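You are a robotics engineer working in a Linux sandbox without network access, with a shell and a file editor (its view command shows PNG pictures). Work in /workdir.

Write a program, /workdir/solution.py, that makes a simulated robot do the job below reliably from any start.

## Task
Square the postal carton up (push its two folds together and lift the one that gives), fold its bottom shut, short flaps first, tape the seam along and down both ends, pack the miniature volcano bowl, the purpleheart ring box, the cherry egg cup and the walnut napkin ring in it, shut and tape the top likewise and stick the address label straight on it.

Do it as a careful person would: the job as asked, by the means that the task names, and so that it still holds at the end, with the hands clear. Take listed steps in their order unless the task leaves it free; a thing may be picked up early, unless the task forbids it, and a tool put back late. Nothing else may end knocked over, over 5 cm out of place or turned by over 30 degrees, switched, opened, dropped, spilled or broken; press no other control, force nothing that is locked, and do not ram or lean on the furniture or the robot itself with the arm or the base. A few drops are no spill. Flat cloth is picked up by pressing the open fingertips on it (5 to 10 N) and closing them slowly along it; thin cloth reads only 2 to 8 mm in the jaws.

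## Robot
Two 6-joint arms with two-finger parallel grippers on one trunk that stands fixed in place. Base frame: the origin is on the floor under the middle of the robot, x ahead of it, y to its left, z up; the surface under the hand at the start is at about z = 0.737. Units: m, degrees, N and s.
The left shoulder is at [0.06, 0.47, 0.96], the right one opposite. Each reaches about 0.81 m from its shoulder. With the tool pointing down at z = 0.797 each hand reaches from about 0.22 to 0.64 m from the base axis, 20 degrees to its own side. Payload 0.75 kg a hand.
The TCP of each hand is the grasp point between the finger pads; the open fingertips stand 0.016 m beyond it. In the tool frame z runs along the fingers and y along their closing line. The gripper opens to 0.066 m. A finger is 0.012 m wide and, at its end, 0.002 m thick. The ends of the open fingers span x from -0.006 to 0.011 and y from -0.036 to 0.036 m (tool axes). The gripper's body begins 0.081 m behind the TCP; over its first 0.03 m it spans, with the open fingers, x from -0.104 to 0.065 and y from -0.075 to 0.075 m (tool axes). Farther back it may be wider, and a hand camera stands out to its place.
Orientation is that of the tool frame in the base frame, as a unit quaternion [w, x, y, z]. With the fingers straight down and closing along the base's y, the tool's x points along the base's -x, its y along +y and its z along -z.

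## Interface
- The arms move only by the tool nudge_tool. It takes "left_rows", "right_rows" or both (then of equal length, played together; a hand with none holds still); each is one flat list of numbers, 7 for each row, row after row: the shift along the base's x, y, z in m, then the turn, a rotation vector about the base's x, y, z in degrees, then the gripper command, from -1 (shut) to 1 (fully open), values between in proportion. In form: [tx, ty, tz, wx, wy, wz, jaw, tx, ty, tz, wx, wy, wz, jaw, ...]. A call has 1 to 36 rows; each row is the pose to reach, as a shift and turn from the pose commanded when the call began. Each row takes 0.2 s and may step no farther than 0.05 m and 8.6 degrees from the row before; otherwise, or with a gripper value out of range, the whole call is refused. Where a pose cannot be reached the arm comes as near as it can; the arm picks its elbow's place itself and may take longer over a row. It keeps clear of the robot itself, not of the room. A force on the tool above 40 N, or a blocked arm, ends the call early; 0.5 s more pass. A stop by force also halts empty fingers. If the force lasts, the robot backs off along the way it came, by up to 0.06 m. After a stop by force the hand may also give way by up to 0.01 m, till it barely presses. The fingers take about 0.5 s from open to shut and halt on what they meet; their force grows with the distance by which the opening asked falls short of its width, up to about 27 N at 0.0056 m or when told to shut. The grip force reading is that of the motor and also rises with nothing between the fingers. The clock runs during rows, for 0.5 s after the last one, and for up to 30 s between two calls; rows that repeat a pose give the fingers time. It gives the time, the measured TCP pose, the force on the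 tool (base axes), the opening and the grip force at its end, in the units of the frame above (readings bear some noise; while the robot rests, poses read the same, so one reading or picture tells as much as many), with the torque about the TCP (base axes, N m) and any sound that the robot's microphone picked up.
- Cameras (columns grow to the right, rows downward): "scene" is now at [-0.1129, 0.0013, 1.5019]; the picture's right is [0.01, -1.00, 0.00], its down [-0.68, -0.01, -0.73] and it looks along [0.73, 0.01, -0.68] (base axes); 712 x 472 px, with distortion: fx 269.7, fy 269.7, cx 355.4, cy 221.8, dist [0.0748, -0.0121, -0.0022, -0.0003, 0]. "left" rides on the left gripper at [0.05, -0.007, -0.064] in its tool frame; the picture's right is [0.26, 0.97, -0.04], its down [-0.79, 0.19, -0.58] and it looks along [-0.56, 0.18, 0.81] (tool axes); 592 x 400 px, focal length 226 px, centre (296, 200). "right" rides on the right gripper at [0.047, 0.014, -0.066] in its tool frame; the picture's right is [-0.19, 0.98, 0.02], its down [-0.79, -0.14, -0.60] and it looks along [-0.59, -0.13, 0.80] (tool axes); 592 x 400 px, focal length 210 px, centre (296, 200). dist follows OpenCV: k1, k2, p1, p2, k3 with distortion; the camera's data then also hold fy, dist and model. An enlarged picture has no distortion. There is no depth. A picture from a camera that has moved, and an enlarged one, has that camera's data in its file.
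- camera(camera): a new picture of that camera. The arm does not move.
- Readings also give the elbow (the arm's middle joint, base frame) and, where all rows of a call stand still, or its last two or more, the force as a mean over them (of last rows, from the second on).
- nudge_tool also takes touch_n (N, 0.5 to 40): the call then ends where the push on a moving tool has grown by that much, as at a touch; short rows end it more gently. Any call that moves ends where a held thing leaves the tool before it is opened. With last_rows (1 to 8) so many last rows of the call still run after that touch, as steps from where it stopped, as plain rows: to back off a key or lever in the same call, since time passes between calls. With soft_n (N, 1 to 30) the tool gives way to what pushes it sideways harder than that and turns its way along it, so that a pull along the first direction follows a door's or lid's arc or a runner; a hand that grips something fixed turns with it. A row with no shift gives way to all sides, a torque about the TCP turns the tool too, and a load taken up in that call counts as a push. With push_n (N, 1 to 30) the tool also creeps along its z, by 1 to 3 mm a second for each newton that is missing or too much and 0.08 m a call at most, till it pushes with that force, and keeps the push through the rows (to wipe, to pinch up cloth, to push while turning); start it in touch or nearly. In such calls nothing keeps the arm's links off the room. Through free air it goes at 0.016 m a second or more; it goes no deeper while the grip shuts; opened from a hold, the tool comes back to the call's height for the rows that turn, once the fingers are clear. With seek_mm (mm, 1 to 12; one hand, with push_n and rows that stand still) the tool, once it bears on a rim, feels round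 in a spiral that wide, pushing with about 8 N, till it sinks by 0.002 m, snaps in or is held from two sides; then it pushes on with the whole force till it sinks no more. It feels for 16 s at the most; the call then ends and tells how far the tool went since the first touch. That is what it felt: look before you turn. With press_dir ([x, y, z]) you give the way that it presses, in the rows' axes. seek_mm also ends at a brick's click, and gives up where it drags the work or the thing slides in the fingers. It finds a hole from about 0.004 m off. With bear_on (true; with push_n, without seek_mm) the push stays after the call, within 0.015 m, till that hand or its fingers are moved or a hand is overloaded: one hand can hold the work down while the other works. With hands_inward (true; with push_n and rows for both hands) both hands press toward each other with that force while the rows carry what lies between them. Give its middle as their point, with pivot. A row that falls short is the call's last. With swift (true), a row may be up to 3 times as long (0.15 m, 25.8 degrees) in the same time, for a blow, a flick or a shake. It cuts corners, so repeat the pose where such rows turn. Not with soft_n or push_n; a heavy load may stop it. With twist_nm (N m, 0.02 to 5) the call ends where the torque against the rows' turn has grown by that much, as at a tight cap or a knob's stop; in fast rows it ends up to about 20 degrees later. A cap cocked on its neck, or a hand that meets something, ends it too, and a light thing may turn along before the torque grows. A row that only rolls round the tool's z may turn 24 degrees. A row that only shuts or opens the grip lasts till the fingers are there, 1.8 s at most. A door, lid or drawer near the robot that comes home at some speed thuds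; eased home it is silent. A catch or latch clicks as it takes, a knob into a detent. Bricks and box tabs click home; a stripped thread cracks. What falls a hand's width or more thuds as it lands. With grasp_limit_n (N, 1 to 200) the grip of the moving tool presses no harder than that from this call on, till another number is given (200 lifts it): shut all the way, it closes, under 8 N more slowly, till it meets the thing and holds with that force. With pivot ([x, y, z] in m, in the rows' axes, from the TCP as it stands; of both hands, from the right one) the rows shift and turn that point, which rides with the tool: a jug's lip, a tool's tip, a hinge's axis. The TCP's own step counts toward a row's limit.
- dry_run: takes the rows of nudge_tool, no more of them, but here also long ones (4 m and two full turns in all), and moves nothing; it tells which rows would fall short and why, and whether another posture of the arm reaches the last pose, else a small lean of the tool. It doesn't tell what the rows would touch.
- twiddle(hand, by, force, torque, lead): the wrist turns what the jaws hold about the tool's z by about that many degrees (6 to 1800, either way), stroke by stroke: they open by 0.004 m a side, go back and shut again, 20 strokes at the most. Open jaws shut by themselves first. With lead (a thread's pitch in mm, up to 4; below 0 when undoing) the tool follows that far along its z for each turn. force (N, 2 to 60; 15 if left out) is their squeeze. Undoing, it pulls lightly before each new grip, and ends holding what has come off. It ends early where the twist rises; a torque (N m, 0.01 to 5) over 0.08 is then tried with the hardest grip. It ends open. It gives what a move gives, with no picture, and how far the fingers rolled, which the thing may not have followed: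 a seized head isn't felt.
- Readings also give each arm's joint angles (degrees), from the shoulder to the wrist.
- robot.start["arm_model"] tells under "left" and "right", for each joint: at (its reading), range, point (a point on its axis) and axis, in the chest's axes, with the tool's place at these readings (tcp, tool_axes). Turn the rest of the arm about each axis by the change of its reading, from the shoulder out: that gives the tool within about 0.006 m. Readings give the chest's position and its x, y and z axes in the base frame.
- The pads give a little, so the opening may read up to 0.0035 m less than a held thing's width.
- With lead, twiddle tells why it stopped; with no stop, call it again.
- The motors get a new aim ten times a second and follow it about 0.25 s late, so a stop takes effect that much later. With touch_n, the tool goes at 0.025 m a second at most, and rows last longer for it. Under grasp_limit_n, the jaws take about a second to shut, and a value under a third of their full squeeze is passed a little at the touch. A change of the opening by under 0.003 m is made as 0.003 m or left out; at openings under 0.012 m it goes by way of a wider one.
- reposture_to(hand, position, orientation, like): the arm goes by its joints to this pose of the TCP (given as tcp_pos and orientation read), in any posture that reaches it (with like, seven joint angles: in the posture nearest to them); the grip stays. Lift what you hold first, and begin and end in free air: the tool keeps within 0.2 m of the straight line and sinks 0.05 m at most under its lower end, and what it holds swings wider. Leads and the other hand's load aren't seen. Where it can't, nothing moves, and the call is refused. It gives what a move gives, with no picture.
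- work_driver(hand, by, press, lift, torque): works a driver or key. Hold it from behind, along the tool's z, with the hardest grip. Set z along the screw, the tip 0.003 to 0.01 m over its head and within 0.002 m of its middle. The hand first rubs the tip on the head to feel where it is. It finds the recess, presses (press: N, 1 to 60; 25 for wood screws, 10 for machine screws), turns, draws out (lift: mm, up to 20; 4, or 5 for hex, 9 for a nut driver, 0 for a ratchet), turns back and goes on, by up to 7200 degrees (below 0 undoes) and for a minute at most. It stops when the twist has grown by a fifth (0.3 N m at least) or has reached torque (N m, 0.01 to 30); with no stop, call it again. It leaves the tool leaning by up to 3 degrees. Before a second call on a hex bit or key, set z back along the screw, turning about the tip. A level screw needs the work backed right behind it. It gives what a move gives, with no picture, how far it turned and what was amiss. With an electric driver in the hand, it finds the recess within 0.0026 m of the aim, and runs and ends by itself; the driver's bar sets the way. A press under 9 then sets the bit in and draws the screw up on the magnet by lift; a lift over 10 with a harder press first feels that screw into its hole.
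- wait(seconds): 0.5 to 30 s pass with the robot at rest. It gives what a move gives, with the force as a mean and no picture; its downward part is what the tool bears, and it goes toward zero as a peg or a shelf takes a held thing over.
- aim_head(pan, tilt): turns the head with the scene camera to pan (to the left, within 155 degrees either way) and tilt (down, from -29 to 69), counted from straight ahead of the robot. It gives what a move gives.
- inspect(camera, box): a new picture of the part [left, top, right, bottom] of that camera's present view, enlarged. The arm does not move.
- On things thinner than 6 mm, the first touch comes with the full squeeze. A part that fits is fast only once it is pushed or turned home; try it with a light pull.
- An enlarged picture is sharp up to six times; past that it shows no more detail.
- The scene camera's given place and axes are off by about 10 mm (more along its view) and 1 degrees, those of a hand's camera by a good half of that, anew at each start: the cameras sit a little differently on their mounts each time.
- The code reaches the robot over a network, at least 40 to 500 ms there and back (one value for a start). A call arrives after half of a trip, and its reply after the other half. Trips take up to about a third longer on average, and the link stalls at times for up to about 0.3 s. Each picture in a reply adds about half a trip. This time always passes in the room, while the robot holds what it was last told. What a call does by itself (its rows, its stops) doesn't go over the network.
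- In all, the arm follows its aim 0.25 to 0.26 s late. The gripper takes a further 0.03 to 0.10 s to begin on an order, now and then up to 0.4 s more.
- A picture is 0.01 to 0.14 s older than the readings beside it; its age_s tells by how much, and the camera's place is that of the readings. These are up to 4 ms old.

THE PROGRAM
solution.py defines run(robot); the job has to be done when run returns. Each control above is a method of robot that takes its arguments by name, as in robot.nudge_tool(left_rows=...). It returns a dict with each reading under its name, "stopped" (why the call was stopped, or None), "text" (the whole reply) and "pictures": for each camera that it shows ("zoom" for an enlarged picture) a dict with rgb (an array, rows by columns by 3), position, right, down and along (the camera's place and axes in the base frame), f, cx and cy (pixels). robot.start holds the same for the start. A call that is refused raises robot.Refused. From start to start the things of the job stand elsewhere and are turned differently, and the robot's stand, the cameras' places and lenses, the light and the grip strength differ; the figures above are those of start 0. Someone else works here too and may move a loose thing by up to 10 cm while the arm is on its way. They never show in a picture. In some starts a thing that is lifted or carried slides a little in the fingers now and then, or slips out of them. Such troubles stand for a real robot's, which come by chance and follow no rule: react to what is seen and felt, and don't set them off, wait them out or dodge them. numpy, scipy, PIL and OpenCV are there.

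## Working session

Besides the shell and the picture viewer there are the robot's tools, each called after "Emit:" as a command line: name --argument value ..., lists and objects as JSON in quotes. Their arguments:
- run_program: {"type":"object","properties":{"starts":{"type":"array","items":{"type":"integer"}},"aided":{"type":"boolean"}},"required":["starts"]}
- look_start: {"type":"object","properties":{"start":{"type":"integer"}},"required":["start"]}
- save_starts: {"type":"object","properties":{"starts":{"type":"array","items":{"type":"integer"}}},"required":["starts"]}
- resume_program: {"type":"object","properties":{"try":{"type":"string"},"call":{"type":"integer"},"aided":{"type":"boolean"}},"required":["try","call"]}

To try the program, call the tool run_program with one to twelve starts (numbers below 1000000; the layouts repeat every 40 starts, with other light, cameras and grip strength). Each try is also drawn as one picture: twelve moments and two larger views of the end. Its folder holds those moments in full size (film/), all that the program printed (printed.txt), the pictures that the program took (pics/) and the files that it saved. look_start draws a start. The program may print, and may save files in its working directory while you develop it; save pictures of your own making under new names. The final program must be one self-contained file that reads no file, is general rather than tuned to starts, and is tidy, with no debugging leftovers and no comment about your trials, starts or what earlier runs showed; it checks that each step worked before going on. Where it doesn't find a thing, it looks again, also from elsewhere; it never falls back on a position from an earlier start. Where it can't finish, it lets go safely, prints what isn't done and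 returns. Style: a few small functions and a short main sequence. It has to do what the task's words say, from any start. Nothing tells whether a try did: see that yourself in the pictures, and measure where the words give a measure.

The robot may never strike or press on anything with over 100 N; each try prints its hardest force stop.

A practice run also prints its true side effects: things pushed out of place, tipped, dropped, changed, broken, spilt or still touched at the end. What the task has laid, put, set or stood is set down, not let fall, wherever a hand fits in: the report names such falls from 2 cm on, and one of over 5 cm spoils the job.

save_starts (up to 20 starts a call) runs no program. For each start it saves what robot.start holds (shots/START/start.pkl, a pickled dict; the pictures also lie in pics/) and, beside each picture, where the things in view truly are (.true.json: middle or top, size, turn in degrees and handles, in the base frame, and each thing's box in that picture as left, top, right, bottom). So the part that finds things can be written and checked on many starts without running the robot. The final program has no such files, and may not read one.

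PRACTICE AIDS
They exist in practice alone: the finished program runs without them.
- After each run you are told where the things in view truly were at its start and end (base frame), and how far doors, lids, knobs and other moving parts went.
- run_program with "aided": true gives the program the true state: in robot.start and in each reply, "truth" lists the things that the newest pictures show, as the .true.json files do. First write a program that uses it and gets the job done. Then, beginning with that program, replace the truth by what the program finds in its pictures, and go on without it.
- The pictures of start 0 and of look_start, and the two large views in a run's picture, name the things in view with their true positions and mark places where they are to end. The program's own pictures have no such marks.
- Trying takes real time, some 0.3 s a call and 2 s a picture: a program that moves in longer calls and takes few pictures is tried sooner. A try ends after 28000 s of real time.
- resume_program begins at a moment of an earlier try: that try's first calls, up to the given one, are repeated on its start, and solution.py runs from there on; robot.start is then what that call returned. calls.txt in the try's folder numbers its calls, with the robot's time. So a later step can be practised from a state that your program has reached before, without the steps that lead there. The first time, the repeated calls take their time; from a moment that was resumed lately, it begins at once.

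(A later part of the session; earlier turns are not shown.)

```bash
cd /workdir && cat src/g_tape.py src/i_job.py
```

```text
ROLLER, NOSE, GRIP = np.array([[0.141, -0.05, 0.029], [0.153, -0.05, 0], [-0.05, -0.017, 0.023]])
GUN = Tool(np.array([0.142, 0.036, 0.136]), np.array([0.085, -0.02, 0.085]), 4.4)
DROOP = turn((4, 1, 2.5), -4.8) @ turn(Y, -48) @ turn(X, 180)
HELD = Pose(GUN.tip - DROOP @ ROLLER, DROOP)


def on_gun(gun, droop, slip=0.0):
    """The right hand on the handle of the tape gun, which has its nose on the table and droops by an angle."""
    return Pose(gun.p + gun.R @ (NOSE + turn(Y, droop) @ (GRIP - slip * X - NOSE)), tool_axes(-Z, gun.R[:, 0]), SHUT)


def wrist_within(arm, pose, sign):
    """The pose with the wrist rolled one way round, and short of its stop."""
    q = arm.angles(pose)
    if q is None:
        raise Failed("the tape gun is out of reach")
    sign = sign or np.sign(q[6])
    q[6] = sign * min(sign * q[6] % 360, 173)
    return pose._replace(R=arm.pose(q).R), sign


def gun_way(arm, gun, slip=0.0):
    """The hand lifts the handle, and the gun droops in the fingers until the handle rests against the hand."""
    sign = wrist_within(arm, on_gun(gun, 0), 0)[1]
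    way = [wrist_within(arm, on_gun(gun, droop, slip), sign)[0] for droop in (0, 12, 24, 36, 48)]
    return way + [above(way[-1], 0.04), above(way[0], 0.3)]


def take_gun(g):
    gun = g.see("tape gun").pose
    if norm(gun.p - g.gun_home.p) > 0.04 and not g.gun_out:
        g.gun_home = gun
    way, arm = gun_way(g.right, gun), g.right
    g.approach("tape gun", right=above(way[0], 0.15)._replace(jaw=OPEN))
    arm.move(above(way[0], 0.045)._replace(jaw=0.6), free=True)
    arm.move(way[0]._replace(jaw=0.6), way[0], step=0.012, hold=3, grasp_limit_n=10)
    check_grip(arm, "tape gun", 0.012)
    arm.tool, g.gun_out = GUN, True
    arm.move(*way[1:6], step=0.015, hold=5)
    arm.move(*way[5:], step=0.02, grasp_limit_n=200)
    g.swing(*PARK)


def put_gun(g):
    way, arm = gun_way(g.right, g.gun_home, 0.012)[::-1], g.right
    arm.move(PARK[1]._replace(jaw=SHUT))
    arm.swing(way[0])
    arm.move(*way[1:3], step=0.02)
    arm.tool = FINGERS
    arm.move(*way[3:], step=0.012, grasp_limit_n=10)
    arm.move(way[-1]._replace(jaw=0.6), hold=2, grasp_limit_n=200)
    arm.move(above(arm.goal, 0.15))
    g.gun_out = False
    note(g, 'gun back', 'tape gun')  # dbg


def on_lid(box, along, across, force=0.0):
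    """Both left fingers on the shut flaps, so far toward the robot and to the right."""
    return tip_at(box.lid - along * box.seam - across * box.left + 0.006 * Z, tool_axes(slope(-box.left, -30), -Z), 0.6, -force * Z)


def see_shut(g, flaps):
    match, thing = g.look_closely("carton", [as_thing(g.carton._replace(flaps=flaps), g.table)])
    seen(g, 'carton', thing, match)  # dbg
    return as_carton(thing)


def hold_flaps(g):
    """Lay the left fingers across both long flaps, at the near end of the seam."""
    on = partial(on_lid, g.carton, 0.065)
    g.left.swing(above(on(0.03), 0.085))
    g.left.move(above(on(0.03), 0.06), free=True)
    g.left.move(above(on(0.03), 0.035), on(0.014, 8), on(0.014, 12), step=0.008)
    box = see_shut(g, 4 * [88])
    if min(box.flaps[::2]) < 72:
        raise Failed("the long flaps did not stay down")
    g.hoped, g.carton = [box._replace(flaps=g.carton.flaps)], box._replace(flaps=LEVEL)


def hold_box(g):
    """Move the left fingers to the left flap, clear of the tape."""
    on = partial(on_lid, g.carton, 0.015, -0.056)
    g.left.move(above(g.left.goal, 0.02), above(on(), 0.018), step=0.015, free=True)
    g.left.move(on(), on(13), step=0.008)


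class Taping:
    """Steers the roller of the held gun by sight. Places are (toward the robot, right, up) from the middle of the lid."""

    def __init__(self, g):
        self.g, self.arm, self.held, self.error = g, g.right, HELD, np.zeros(6)
        match, self.error = fit(g.look(corners(self.model(*self.error)), 0.05), self.model, self.error, (0.003, 0.003, 0.003, 8, 8, 8), (16, 8, 4, 2, 1))
        note_gun(self, match, True)  # dbg
        if match < 0.15 or norm(self.error[3:]) > 20:
            raise Failed("the tape gun hangs askew")
        self.adopt()

    def adopt(self):
        """Take the way in which the gun was last seen to sit in the hand as given."""
        gun, arm = self.gun(self.error), self.arm
        self.held, self.error, self.fix = Pose((gun.p - arm.p) @ arm.R, arm.R.T @ gun.R), np.zeros(6), np.zeros(3)
        arm.tool = GUN._replace(tip=self.held.p + self.held.R @ ROLLER)

    def gun(self, error):
        """The gun's pose, if the hand is off by a shift and the gun has turned in it about its own axes."""
        R = self.arm.R @ Rot.from_rotvec(self.held.R @ np.radians(error[3:])).as_matrix()
        return Pose(self.arm.p + error[:3] + R @ self.held.p, R @ self.held.R)

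    def model(self, *error):
        return placed(rigid_shape("tape gun"), self.gun(error))

    def sight(self):
        """Look where the box is, and at which place the roller."""
        g, box = self.g, as_thing(self.g.carton, self.g.table)
        shot = g.look(corners([*self.model(*self.error), *box.parts[::3]]), 0.025)
        match, self.error = best_of(fit(shot, self.model, guess, (0.002, 0.002, 0.002, 5, 5, 2.5), hiders=[corners(box.parts)])
                                    for guess in (self.error, np.zeros(6)))
        x, y, yaw = fit(shot, lambda *place: box.model(*place, *box.place[3:]), box.place[:3], (0.004, 0.004, 2), hiders=self.model(*self.error))[1]
        g.carton, gun = g.carton._replace(centre=np.array([x, y, g.carton.centre[2]]), yaw=yaw), self.gun(self.error)
        note_gun(self, match, False)  # dbg
        check_grip(self.arm, "tape gun", 0.012)
        return (gun.p + gun.R @ ROLLER - g.carton.lid) @ axes(-g.carton.seam)

    def pose(self, place, tilt, push=NO_PUSH):
        """The hand's pose for a place of the roller. The gun leans toward the robot by the tilt, or as far as there is room."""
        B = axes(-self.g.carton.seam)
        R = B @ turn(Y, tilt) @ np.column_stack([-Z, -X, Y]) @ turn(Y, max(0, tilt - 10) / 15) @ self.held.R.T
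        pose = Pose(self.g.carton.lid + B @ (place + self.fix) - R @ self.arm.tool.tip, R, SHUT, B @ push)
        return pose if tilt < 60 or ease(self.arm, [pose]) > 0.9 else self.pose(place, tilt - 1, push)

    def go(self, *steps, step=0.006):
        self.arm.move(*(self.pose(*s) for s in steps), step=step)

    def correct(self, place, normal=NO_PUSH, gain=1.0):
        """Look how far the roller is from a place, and allow for that from now on.

        Along a normal it is the push that counts, and behind the box only the way to the side can be seen."""
        arm, miss = self.arm, (self.sight() - place) * (Y if max(place[::2]) < 0 else 1)
        lag = (arm.p - arm.goal.p + (arm.R - arm.goal.R) @ arm.tool.tip) @ axes(-self.g.carton.seam)
        self.fix += gain * (normal * ((lag + miss) @ normal) - miss)
        log('miss', fmt(miss * 1000), 'lag', fmt(lag * 1000), 'fix', fmt(self.fix * 1000))  # dbg
        if np.abs(self.fix).max() > 0.07:
            raise Failed("the tape gun does not follow the seam")
        return miss

    def aim(self, place, tilt):
        """Take the roller to a place in free air."""
        for _ in range(3):
            if norm(self.error[3:]) > 9:
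                log('  adopt', fmt(self.error[3:]))  # dbg
                self.adopt()
            self.go((place, tilt), step=0.015)
            if norm(self.correct(place, gain=0.8) / (2, 1, 2)) < 0.004:
                break

    def roll(self, start, end, tilt, normal, force, stride):
        """Press the roller on and roll it in strides. Where it leaves the seam it is set on anew, since dragging would twist the gun."""
        places, way, k, on = np.linspace(start, end, int(np.ceil(norm(end - start) / stride)) + 1), unit(end - start), 0, False
        for _ in range(len(places) + 8):
            if not on:
                self.aim(places[k] - 0.008 * way + 0.018 * normal, tilt)
                self.go((places[k] - 0.008 * way, tilt))
            self.go((places[k], tilt, force * (0.2 * way - normal)))
            on = abs(self.correct(places[k], normal, 0.7)[1]) < 0.006
            k = k + 1 if on else max(k - 1, 0)
            if not on or k == len(places):
                self.arm.move(shifted(self.arm.goal, axes(-self.g.carton.seam) @ normal * 0.012)._replace(push=NO_PUSH), step=0.006)
            if k == len(places):
                return
        raise Failed("the tape gun does not follow the seam")


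def tape(g):
    """Hold the long flaps down, roll tape up the far end, along the seam and down the near end, and cut it there."""
    def at(along, height):
        return np.array([along, 0, height])
    take_gun(g)
    t, end = Taping(g), LONG / 2 + BOARD + 0.012
    hold_flaps(g)
    t.go((at(-0.14, 0.03) + 0.14 * Y, 6), step=0.02)
    t.aim(at(-0.14, 0.025), 6)
    t.roll(at(-end, -0.048), at(-end, -0.006), 6, -X, 4.5, 0.021)
    t.go((at(-end - 0.015, 0.028), 6))
    t.roll(at(-0.1, 0.012), at(-0.01, 0.012), 6, Z, 6.5, 0.03)
    hold_box(g)
    t.roll(at(-0.02, 0.012), at(0.098, 0.012), 6, Z, 6.5, 0.03)
    t.go((at(0.1, 0.026), 15), (at(0.11, 0.03), 60), (at(end + 0.025, 0.026), 84), step=0.012)
    g.left.move(g.left.goal._replace(push=g.left.goal.push - 4 * g.carton.seam))
    t.roll(at(end, -0.014), at(end, -0.052), 84, X, 5, 0.022)
    t.go((at(end, -0.052), 59, -2 * X), (at(end, -0.052), 44, -2 * X), (at(end - 0.005, -0.052), 33, -2 * X))
    t.go((at(0.16, -0.05), 30), (at(0.16, 0.08), 30), step=0.015)
    g.left.move(g.left.goal._replace(push=-10 * Z), above(g.left.goal))
    put_gun(g)


def covered(shot, box, start, end, slack):
    """Whether a strip that is yellower than the card runs all the way between two places of the box, give or take some sideways."""
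    line = box.lid + np.linspace(start, end, 12) @ [box.seam, Z]

    def yellow(*offsets):
        return sample(shot.tone, shot.pixel(line[:, None] + np.outer(offsets, box.left)))[..., 2].mean(1)
    marks = max((yellow(c - 0.014, c - 0.008, c + 0.008, c + 0.014) - yellow(c - 0.045, c - 0.035, c + 0.035, c + 0.045)
                 for c in np.linspace(-slack, slack, 9)), key=np.mean)
    log('  covered', fmt(marks * 100))  # dbg
    return np.sort(marks)[1] > 0.15


def taped(g):
    """Look at the seam and the near end with the head, and at the far end with the right hand's camera."""
    box, end = see_shut(g, LEVEL), LONG / 2 + BOARD
    shot = g.look(corners(g.things["carton"].parts[::3]), 0.02)
    if not (covered(shot, box, (0.098, 0), (-0.098, 0), 0.005) & covered(shot, box, (-end, -0.008), (-end, -0.045), 0.005)):
        return False
    g.carton = box
    centre_box(g)
    box, side = g.carton, heading(g.carton.yaw - 35)
    g.right.swing(Pose(box.lid + end * box.seam + 0.055 * side + 0.04 * Z, tool_axes(slope(box.left, -78), side), OPEN))
    shot = g.look(box.lid + end * box.seam - 0.03 * Z, 0.09, "right")
    g.swing(*PARK)
    return covered(shot, box, (end, -0.018), (end, -0.036), 0.02)


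def let_go(g):
    """Put down what the hands hold and take them clear."""
    trouble = Failed, g.robot.Refused
    if g.right.tool.weight and g.right.gap > 0.012:
        with suppress(*trouble):
            g.right.move(above(g.right.goal, np.clip(1.1 - g.right.p[2], 0.04, 0.12)), step=0.015)
            put_gun(g)
    for arm in g.arms:
        arm.tool = FINGERS
        with suppress(*trouble):
            if arm.goal.jaw == SHUT and arm.gap > 0.001:
                feel_down(arm, 0.25)
            arm.move(Pose(arm.p, arm.R, min(OPEN, (arm.gap + 0.012) / 0.033 - 1)), hold=2, grasp_limit_n=200)
            arm.move(above(arm.goal, np.clip(1 - arm.p[2], 0.04, 0.2)), step=0.015)


def until(g, step, done):
    """Take a step, and again as long as a look shows that it is not done."""
    reason = "it did not work"
    for g.attempt in range(6):
        g.hoped = []
        begin(g, step)  # dbg
        try:
            centre_box(g)
            step(g)
        except (Failed, g.robot.Refused) as trouble:
            reason = trouble
            note(g, f'FAILED {trouble} @{traceback.extract_tb(trouble.__traceback__)[1].lineno}')  # dbg
            let_go(g)
        see_carton(g, *g.hoped, g.carton)
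        with suppress(Failed):
            if done(g):
                return
    raise Failed(reason)


def shutting(end):
    return [(f"folding the short {end} flaps", fold_short_flaps, lambda g: min(g.carton.flaps[1::2]) > 82 - 5 * g.attempt),
            (f"folding the long {end} flaps", fold_long_flaps, lambda g: min(g.carton.flaps[::2]) > 35),
            (f"taping the {end}", tape, taped)]


JOB = [("squaring the carton up", square_up, lambda g: g.carton.angle > 75),
       ("standing it on end", stand, lambda g: g.carton.upright),
       *shutting("bottom"),
       ("turning it over", tip_over, lambda g: g.carton.upright and g.carton.base),
       ("spreading the top flaps", spread_flaps, lambda g: max(g.carton.flaps[::2]) < -6),
       *((f"packing thing {k}", pack_one, lambda g, k=k: len(unpacked(g)) <= 4 - k) for k in (1, 2, 3, 4)),
       *shutting("top"),
       ("laying the label on", lay_label, lambda g: see_label(g)[0] > 0.3),
       ("pressing it on straight", press_label, labelled)]


def run(robot):
    g, to_do = Worker(robot), list(JOB)
    try:
        survey(g)
        while to_do:
            until(g, *to_do[0][1:])
            del to_do[0]
        print("The carton is packed, taped and labelled.")
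    except (Failed, robot.Refused) as trouble:
        let_go(g)
        print(f"Stopped, as {trouble}. Not done: " + "; ".join(name for name, _, _ in to_do))
```

```bash
cd /workdir && cat src/c_vision.py src/d_things.py
```

```text
class View:
    """A camera, set right by a shift and a turn. Pixels are complex numbers: column + 1j * row."""

    def __init__(self, picture, error):
        self.f, self.middle, self.size = picture["f"], picture["cx"] + 1j * picture["cy"], np.array(picture["rgb"].shape[1::-1])
        self.given = picture["position"], np.column_stack([picture[k] for k in ("right", "down", "along")])
        self.correct(error)

    def correct(self, error):
        self.error, self.eye, self.axes = error, self.given[0] + error[:3], Rot.from_rotvec(error[3:]).as_matrix() @ self.given[1]
        return self

    def pixel(self, points):
        d = (points - self.eye) @ self.axes
        return self.middle + self.f * (d[..., 0] + 1j * d[..., 1]) / np.maximum(d[..., 2], 0.01)

    def hull(self, points):
        pixels = self.pixel(points)
        return cv2.convexHull(np.int32(np.c_[pixels.real, pixels.imag].round()))


class Shot(View):
    """A picture with its tones (brightness, redness, yellowness) and the doubled directions of its edges."""

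    def __init__(self, picture, error):
        super().__init__(picture, error)
        self.rgb = picture["rgb"]  # dbg
        light = np.log(cv2.GaussianBlur(np.float32(picture["rgb"]), (0, 0), 1) + 8)
        self.tone = light @ np.float32([[1 / 3, 1, 0.5], [1 / 3, -1, 0.5], [1 / 3, 0, -1]])
        edges = (cv2.Sobel(self.tone, -1, 1, 0) + 1j * cv2.Sobel(self.tone, -1, 0, 1)) ** 2
        edges = (edges / (np.median(np.abs(edges), (0, 1)) + 1e-6)).sum(-1)
        self.edges = np.float32(np.dstack([edges.real, edges.imag]) / (np.abs(edges) + 30)[..., None])

    def keep_white(self):
        """Keep only the edges around what is whitest."""
        white = cv2.morphologyEx(self.tone[..., 0] - self.tone[..., 2], cv2.MORPH_CLOSE, np.ones((15, 15)))
        self.edges *= cv2.morphologyEx(np.uint8(white > np.percentile(white, 98) - 0.3), cv2.MORPH_GRADIENT, np.ones((9, 9)))[..., None]

    def blank(self, parts):
        """Drop the edges that belong to a known thing."""
        hull = self.hull(corners(parts))
        cv2.polylines(cv2.fillConvexPoly(self.edges, hull, 0), [hull], True, 0, 4)

    def matcher(self, parts, blur, hiders=()):
        """A function that tells, for sets of these parts' corners, how well their outline lies on the picture's edges."""
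        a, b, t = outline(parts, self, max(3, 1.5 * blur), hiders)
        field = cv2.GaussianBlur(self.edges, (0, 0), blur)

        def match(points):
            pixels = np.complex64(self.pixel(points))
            d = pixels[:, b] - pixels[:, a] + np.float32(1e-6)
            return -(sample(field, pixels[:, a] + t * d).view(np.complex64)[..., 0] * d.conj() / d).real.mean(-1)
        return match if len(t) else lambda points: np.zeros(len(points))

    def match(self, parts, blur=1, hiders=()):
        return self.matcher(parts, blur, hiders)(corners(parts)[None])[0]


def sample(image, pixels):
    return cv2.remap(image, np.float32(pixels.real), np.float32(pixels.imag), cv2.INTER_LINEAR)


def block(centre, edges):
    """A part is a convex body between two rings of corners. This one has three edge vectors."""
    return centre + np.array([[(-1, -1, s), (1, -1, s), (1, 1, s), (-1, 1, s)] for s in (-1, 1)]) @ np.array(edges) / 2


def turned(*profiles, at=(0, 0, 0)):
    """Round upright parts, each from the radius and height of its lower and its upper rim."""
    ring = np.array([heading(a) for a in range(0, 360, 15)])
    return [at + np.array([r0 * ring + h0 * Z, r1 * ring + h1 * Z]) for r0, h0, r1, h1 in profiles]


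def corners(parts):
    return np.concatenate(parts, None).reshape(-1, 3)


def hidden(points, eye, part):
    planes = ConvexHull(part.reshape(-1, 3)).equations
    near, far = (p @ planes[:, :3].T + planes[:, 3] + 1e-4 for p in (eye, points))
    t = near / (near - far + 1e-12)
    return np.where(near > far, t, 0).max(-1) < np.minimum(np.where(near < far, t, 1).min(-1), 1)


def outline(parts, view, spacing, hiders):
    """Points on the visible edges of parts, each as the numbers of two corners and its share of the way between them."""
    points, lines, first = corners(parts), [], 0
    for low, high in parts:
        k = np.arange(len(low))
        facing = (np.cross(np.roll(low, -1, 0) - low, high - low) * (view.eye - low)).sum(-1) > 0
        sides, rim = k[(facing != np.roll(facing, 1)) | (len(k) == 4)], np.c_[k, np.roll(k, -1)]
        lines.append(first + np.vstack([rim, rim + len(k), np.c_[sides, sides + len(k)]]))
        first += 2 * len(k)
    lines = np.vstack(lines)
    ends = np.r_[0, np.cumsum(np.abs(np.diff(view.pixel(points)[lines])))]
    t, line = np.modf(np.interp(np.arange(0.5, ends[-1], spacing), ends, range(len(ends))))
    a, b = lines[line.astype(int)].T
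    points = points[a] + t[:, None] * (points[b] - points[a])
    seen = ~np.any([hidden(points, view.eye, part) for part in (*parts, *hiders)], 0)
    return a[seen], b[seen], np.float32(t[seen])


def fit(shot, model, guess, spread, blurs=(8, 4, 2, 1), hiders=()):
    """The best match of a model with a picture, and the model's numbers for it, about so far from a guess."""
    best, scatter, random = np.array(guess, float), 0, np.random.default_rng(0)
    for blur in blurs:
        parts = model(*best)
        match, points = shot.matcher(parts, blur, hiders), corners(parts)
        slopes = np.array([corners(model(*best + step)) - points for step in np.diag(spread) / 20]) * 20
        mean, scatter = np.zeros(len(best)), scatter + np.eye(len(best)) * (blur / blurs[0]) ** 2
        for _ in range(4):
            trials = random.multivariate_normal(mean, scatter, 100 * len(best))
            doubt = 0.002 / blur * ((trials + (best - guess) / spread) ** 2).sum(1)
            elite = trials[np.argsort(doubt - match(points + np.tensordot(trials, slopes, 1)))[:6 * len(best)]]
            mean, scatter = elite.mean(0), 1.5 * np.cov(elite.T)
        best += mean * spread
    return shot.match(model(*best), 1, hiders), best


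def best_of(scored):
    return max(scored, key=lambda pair: pair[0])


def search(shot, thing, area, turns):
    """The best match of a thing anywhere in an area, turned by up to so many degrees either way, and the thing there."""
    size = norm(corners(thing.shape(*thing.place[3:]))[:, :2], axis=1).max()
    grain, found = 0.002 + size / 70, []
    tiles = np.ceil(np.ptp(area, axis=1) / (0.12 + 1.3 * size)).astype(int)
    tile, blur, stride = np.ptp(area, axis=1) / tiles, grain * shot.f / norm(shot.eye - (*np.mean(area, 1), thing.table)), 200 * grain / size
    shifts = np.array(list(product(*(np.arange(-side / 2, side / 2, 1.4 * grain) for side in tile), [0])))
    for i, j, yaw in product(*map(range, tiles), np.arange(-turns, turns + 1, stride)):
        place = np.r_[np.min(area, 1) + tile * (i + 0.5, j + 0.5), thing.place[2] + yaw, thing.place[3:]]
        parts = thing.model(*place)
        matches = shot.matcher(parts, blur)(corners(parts) + shifts[:, None])
        place[:2] += shifts[matches.argmax(), :2]
        found.append((matches.max(), *place))
    spread = (grain, grain, stride / 2, *thing.spread[3:])
    match, place = best_of(fit(shot, thing.model, guess[1:], spread, (blur, (blur + 1) / 2, 1)) for guess in sorted(found)[-5:])
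    return match, thing._replace(place=place)


LONG, SHORT, WALL, FLAP, BOARD = 0.21, 0.15, 0.101, 0.075, 0.004
LEVEL = (90, 90, 90, 90)
LYING, UPRIGHT, ON_END = np.eye(3), turn(X, 90), turn(Y, 90) @ turn(X, 90)
LABEL, FEEDER = np.array([0.114, 0.076, 0.0003]), 0.075
CUP, RING, CASE, BOWL = ITEMS = "egg cup", "napkin ring", "ring box", "volcano bowl"
Kind = namedtuple("Kind", "area turns parts_mm")
KINDS = {
    "carton": Kind(((0.24, 0.62), (-0.38, 0.02)), 90, None),
    "tape gun": Kind(((0.3, 0.64), (-0.64, -0.22)), 90, [
        *turned((54, 5, 54, 53), (37, 52, 37, 53.2), (14, 53, 14, 58), at=(37, 9, 0)), *turned((12, 5, 12, 55), at=(140, -50, 0)),
        block((107, -11.7, 29), [(46, -87.5, 0), (0.3, 0, 0), (0, 0, 48)]), block((-87, -17, 29), np.diag((125, 20, 31))),
        np.array([[(-38, -32, z), (140, -54, z), (70, 23, z), (-38, 23, z)] for z in (0.4, 3.4)])]),
    "label feeder": Kind(((0.42, 0.68), (-0.12, 0.36)), 70, [
        block(1000 * FEEDER * Z, np.diag(1000 * LABEL)), block((31, 0, 36), np.diag((108, 119, 72)))]),
    "screw rack": Kind(((0.32, 0.6), (0.1, 0.5)), 90, [
        block((0, 0, 14), np.diag((240, 60, 28))), block((100, 0, 102), np.diag((14, 70, 14)))]),
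    CUP: Kind(((0.22, 0.68), (-0.2, 0.4)), 0, turned((19, 0, 19, 1.5), (19.5, 22, 23, 40.5), (20.5, 39, 20.5, 40.7))),
    RING: Kind(((0.22, 0.68), (-0.2, 0.4)), 0, turned((23, 0, 24.5, 8.5), (24, 24, 23.5, 31), (17, 30, 17, 31.2))),
    CASE: Kind(((0.22, 0.68), (-0.2, 0.4)), 0, turned((22.5, 0, 22.5, 28.5), (6, 37, 6, 37.5))),
    BOWL: Kind(((0.22, 0.68), (-0.2, 0.4)), 90, [turned((12, 0, 21, 12))[0] * (1.3, 1, 1), *turned((13, 12.2, 4.5, 21))])}


def rigid_shape(name, size=1.0):
    return [part * size / 1000 for part in KINDS[name].parts_mm]


def carton_shape(stance, base, angle, *flaps):
    """Each wall with its two flaps. The carton's own axes run along its front wall, toward the flaps that move, and to the back."""
    end, parts = slope(X, angle), []
    for k, (along, middle) in enumerate(((X, -SHORT * end), (end, LONG * X), (-X, SHORT * end), (-end, -LONG * X))):
        out = np.cross(Y, along)
        middle, (length, height) = (middle + BOARD * out) / 2, (SHORT, WALL - 2 * BOARD) if k % 2 else (LONG, WALL)
        parts.append(block(middle, (length * along, height * Y, BOARD * out)))
        for side, fold in ((Y, np.radians(flaps[k])), (-Y, np.radians(base))):
            flap = side * np.cos(fold) - out * np.sin(fold)
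            parts.append(block(middle + (height * side + FLAP * flap) / 2, ((length - 0.006) * along, FLAP * flap, BOARD * np.cross(along, flap))))
    parts = np.array(parts) @ stance.T
    return parts - parts[..., 2].min() * Z


def placed(parts, pose):
    return [part @ pose.R.T + pose.p for part in parts]


class Thing(namedtuple("Thing", "shape table place spread")):
    """Something on the table. Its place is x, y, yaw and the numbers of its shape; each is unsure by its spread."""

    def model(self, x, y, yaw, *own):
        return placed(self.shape(*own), Pose((x, y, self.table), turn(Z, yaw)))

    parts = property(lambda self: self.model(*self.place))
    solid = property(lambda self: bounds(self.parts, self.place[2]))
    pose = property(lambda self: Pose(np.array([*self.place[:2], self.table]), turn(Z, self.place[2])))


class Carton(namedtuple("Carton", "centre yaw angle stance flaps base", defaults=(2, LYING, (0, 0, 0, 0), 0))):
    """The angle is that of its walls. Upright, its flaps are the left, far, right and near one; base is the fold of those below."""
    axes = property(lambda self: turn(Z, self.yaw) @ self.stance)
    upright = property(lambda self: self.stance[2, 1] > 0.5)
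    seam = property(lambda self: heading(self.yaw))
    left = property(lambda self: heading(self.yaw + 90))
    rim = property(lambda self: self.centre + (WALL / 2 - 0.003) * Z)
    lid = property(lambda self: self.centre + (WALL + BOARD) / 2 * Z)


PARK = Pose(np.array([0.3, 0.45, 1.03]), DOWN), Pose(np.array([0.4, -0.45, 1.12]), DOWN)


class Worker(Rig):
    """The robot with what it has seen."""
    gun_out = pressed = False

    def __init__(self, robot):
        super().__init__(robot)
        self.table, self.things, self.matches, self.carton, self.hoped, self.attempt = 0.74, {}, {}, None, [], 0
        self.call("aim_head", pan=-10, tilt=52)
        self.head = self.view("scene")

    def view(self, camera):
        view = View(self.call("camera", camera=camera)["pictures"][camera], np.zeros(6))
        if camera in SIDE:
            arm = getattr(self, camera)
            R = arm.R @ arm.told.R.T
            view.correct(np.r_[arm.p + R @ (view.eye - arm.told.p) - view.eye, np.radians(rotvec(R))])
        return view

    def look(self, points, border, camera="scene"):
        """An enlarged picture of some points, with a border in metres."""
        view = self.head if camera == "scene" else self.view(camera)
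        pixels = view.pixel(np.reshape(points, (-1, 1, 3)) + border * np.vstack([view.axes.T, -view.axes.T]))
        box = np.clip([(pixels.real.min(), pixels.imag.min()), (pixels.real.max(), pixels.imag.max())], 0, view.size - 1)
        return Shot(self.call("inspect", camera=camera, box=[int(v) for v in box.flat])["pictures"]["zoom"], view.error)

    def look_for(self, name, points, border, camera="scene"):
        shot = self.look(points, border, camera)
        for other in self.things.keys() - {name} if name in ITEMS else ():
            shot.blank(self.things[other].parts)
        return shot

    def look_closely(self, name, guesses):
        shot = self.look_for(name, np.vstack([corners(guess.parts) for guess in guesses]), 0.07 if name in ITEMS else 0.04)
        match, place, guess = best_of((*fit(shot, guess.model, guess.place, guess.spread), guess) for guess in guesses)
        if name == "carton" and guess.spread[-1] > 1:
            for k in range(4, 8):
                place[k] = max((place[k], *range(-20, 111, 10)), key=lambda fold: shot.match(
                    guess.model(*place[:k], fold, *place[k + 1:]), 3) - abs(fold - place[k]) / 20000)
            match, place = fit(shot, guess.model, place, np.divide(guess.spread, 2), (4, 2, 1))
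        return match, guess._replace(place=place)

    def see(self, name, guesses=None):
        """Look at a thing where it should be; failing that, search for it with the head and then with a hand's camera."""
        guesses, (area, turns, _) = guesses or [self.things[name]], KINDS[name]
        known, best = guesses if name in self.matches else [], self.matches.get(name, 0)
        turns = 30 if known and name == "carton" else turns
        match, thing = self.look_closely(name, known) if known else (0, None)
        if match <= 0.72 * best:
            log('  search', name, f'{match:.2f} {best:.2f}')  # dbg
            side, ground, best = "left" if sum(area[1]) > 0 else "right", list(product(*area, [self.table])), 0
            for camera in ("scene", side):
                self.swing(*PARK)
                if camera == side:
                    self.swing(**{side: Pose(np.array([0.28, 0.2 * SIDE[side], 1.1]), DOWN)})
                shot = self.look_for(name, ground, 0.04 if name in ITEMS else 0.13, camera)
                self.swing(*PARK)
                match, thing = self.look_closely(name, [*known, best_of(search(shot, guess, area, turns) for guess in guesses)[1]])
                if match > (0.17 if name == "carton" else 0.28):
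                    break
            else:
                raise Failed(f"the {name} was not found")
        seen(self, name, thing, match)  # dbg
        self.things[name], self.matches[name] = thing, max(match, best)
        return thing

    def approach(self, name, left=None, right=None):
        """Take the hands near a thing and see that it is still there."""
        before = corners(self.things[name].parts)
        self.swing(left, right)
        shifts = corners(self.see(name).parts) - before
        if norm(shifts.mean(0)) > 0.007 or name not in ITEMS and np.abs(shifts).max() > 0.015:
            raise Failed(f"the {name} was moved")
        self.swing(left, right)

    def solids(self, *without):
        """The things seen on the table, and its crowded back and left end, as blocks."""
        found = [TABLE_BACK]
        for name, thing in self.things.items():
            if name not in without:
                found += [thing.solid] if name in (*ITEMS, "carton") else [bounds([part], thing.place[2]) for part in thing.parts]
            if name == "screw rack":
                found.append(Solid(thing.pose.p + 0.17 * thing.pose.R[:, 1], thing.pose.R[:, 0], (0.2, 0.12), 0.0, self.table + 0.07))
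        return found


def lying(fold, yaw, angle=2):
    """The carton lying on its front wall, with its left fold at a point of the table."""
    return Carton(fold + (LONG * heading(yaw) + SHORT * slope(heading(yaw), angle)) / 2 + BOARD * Z, yaw, angle)


def left_fold(carton):
    return carton.centre - lying(np.zeros(3), carton.yaw, carton.angle).centre


def as_carton(thing):
    (stance, base), (yaw, angle, *flaps) = thing.shape.args, thing.place[2:]
    return Carton(corners(thing.parts[::3]).mean(0), yaw, max(angle, 1), stance, flaps, base)


def as_thing(carton, table):
    loose = carton.upright and norm(np.subtract(carton.flaps, LEVEL)) > 1
    return Thing(partial(carton_shape, carton.stance, carton.base), table, (*carton.centre[:2], carton.yaw, carton.angle, *carton.flaps),
                 (0.012, 0.012, 5, min(5, carton.angle / 3), *4 * [6 if loose else 0.01]))


def see_carton(g, *cartons):
    """Look which of these states the carton is in, and just how."""
    g.swing(*PARK)
    g.carton = as_carton(g.see("carton", [as_thing(carton, g.table) for carton in cartons]))
    return g.carton


WEDGE = np.array([(3.1 + s * (5.5 + d / 4), y, 16.3 - d) for d in (0, 10, 26) for y in (0.3 + d / 26, 2.3 + 0.31 * d) for s in (1, -1)]) / 1000
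SHOWN = np.array([[(0.3, 0.2, 0.9), (0.42, 0.18, 0.89), (0.44, -0.06, 0.9), (0.29, -0.08, 0.89), (0.3, 0.05, 0.97)],
                  [(0.3, -0.36, 0.9), (0.46, -0.3, 0.9), (0.44, -0.08, 0.9), (0.3, 0.05, 0.89), (0.3, -0.15, 0.97)]])
USUAL_ERRORS = np.r_[3 * [0.008], 3 * [0.015], 2 * [0.7, 0.6, 0, 0.7, 2.5, 2, 2.5, 0.004, 0.004, 0.003]]


def showing_poses(g, arm, point, random):
    """Poses of all kinds in which the head sees both open fingertips at a point."""
    for R in Rot.from_quat(random.normal(size=(3000, 4))).as_matrix():
        pose, (across, _, along) = tip_at(point, R, OPEN), np.abs(unit(g.head.eye - point) @ R)
        if across > 0.45 and along < 0.7 and ease(arm, [pose], [TABLE._replace(top=0.86), TABLE_BACK]) > 0.8 and abs(arm.angles(pose)[4]) < 110:
            yield pose


def fingertips(arm, before, shot):
    """The pixels of the open fingertips that have come into a picture, each with its place on the hand."""
    change = shot.tone - before.tone
    dark = np.median(shot.tone[change[..., 0] < np.percentile(change[..., 0], 3)], 0)
    finger = np.sign(norm(change, axis=-1) - np.maximum(0.25, norm(shot.tone - dark, axis=-1))) * (norm(before.tone - dark, axis=-1) > 0.35)
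    wedges, matches = [(WEDGE + arm.gap / 2 * Y) * (1, s, 1) for s in (1, -1)], []
    for wedge in wedges:
        end, whole = (cv2.fillConvexPoly(np.zeros_like(finger), shot.hull(arm.p + part @ arm.R.T), 1) for part in (wedge[:8], wedge))
        shape = (2 * whole - 1) * cv2.dilate(end, np.ones((19, 19)))
        matches.append(cv2.matchTemplate(np.pad(finger, 120), shape, cv2.TM_CCORR) / (np.abs(shape).sum() + 1))
    for wedge, own, other in zip(wedges, matches, matches[::-1]):
        (x, y), tip = cv2.minMaxLoc(own + cv2.dilate(other, np.ones((31, 31))))[3], wedge[:4].mean(0)
        if own[y, x] > 0.72:
            yield shot.pixel(arm.p + arm.R @ tip) + complex(x - 120, y - 120), tip


def calibrate(g):
    """Set the head's camera and both arms right by the sight of the fingertips."""
    sights, random = [], np.random.default_rng(0)
    for arm, points in zip(g.arms, SHOWN):
        g.swing(*PARK)
        for point, before in [(point, g.look(point, 0.075)) for point in points]:
            for pose in islice(showing_poses(g, arm, point, random), 3):
                arm.swing(pose)
                shot = g.look(point, 0.075)
                sights += [(arm, arm.q, before, *found) for found in fingertips(arm, before, shot)]

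    def misses(errors):
        eye, g.left.error, g.right.error = np.split(errors * USUAL_ERRORS, (6, 16))
        d = np.array([(view.correct(eye).pixel(*placed([tip], arm.pose(q))) - pixel) / view.f for arm, q, view, pixel, tip in sights])
        return np.r_[1000 * d.real, 1000 * d.imag, errors]
    errors = least_squares(misses, least_squares(misses, np.zeros(26), loss="soft_l1").x, loss="cauchy", f_scale=2).x
    r = np.abs(misses(errors)[:-26])  # dbg
    eye, g.left.error, g.right.error = np.split(errors * USUAL_ERRORS, (6, 16))
    g.head.correct(eye)
    log('calib', len(sights), f'{np.median(r):.2f} {np.percentile(r, 90):.1f} |', fmt(eye * 1000), *('| ' + fmt(a.error * np.r_[7 * [10], 3 * [1000]]) for a in g.arms))  # dbg


def survey(g):
    """Find the table's height by a touch on the flat carton, and then every thing."""
    calibrate(g)
    flat = see_carton(g, Carton(np.zeros(3), -90), Carton(np.zeros(3), 90))
    touch = tip_at(flat.centre + 0.03 * Z, tool_axes(slope(heading(40), -80), -X), SHUT)
    g.right.swing(above(touch, 0.04))
    g.right.move(touch, free=True)
    feel_down(g.right, 0.05)
    g.table = g.right.tip[2] - 0.0132
    g.right.move(above(touch, 0.04))
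    g.swing(*(pose._replace(jaw=OPEN) for pose in PARK))
    see_carton(g, flat)
    for name in list(KINDS)[1:]:
        own = (1,) if name in ITEMS else ()
        g.see(name, [Thing(partial(rigid_shape, name), g.table, (0, 0, 0, *own), (0.005, 0.005, 5, *np.multiply(own, 0.04)))])
    g.gun_home = g.things["tape gun"].pose
```

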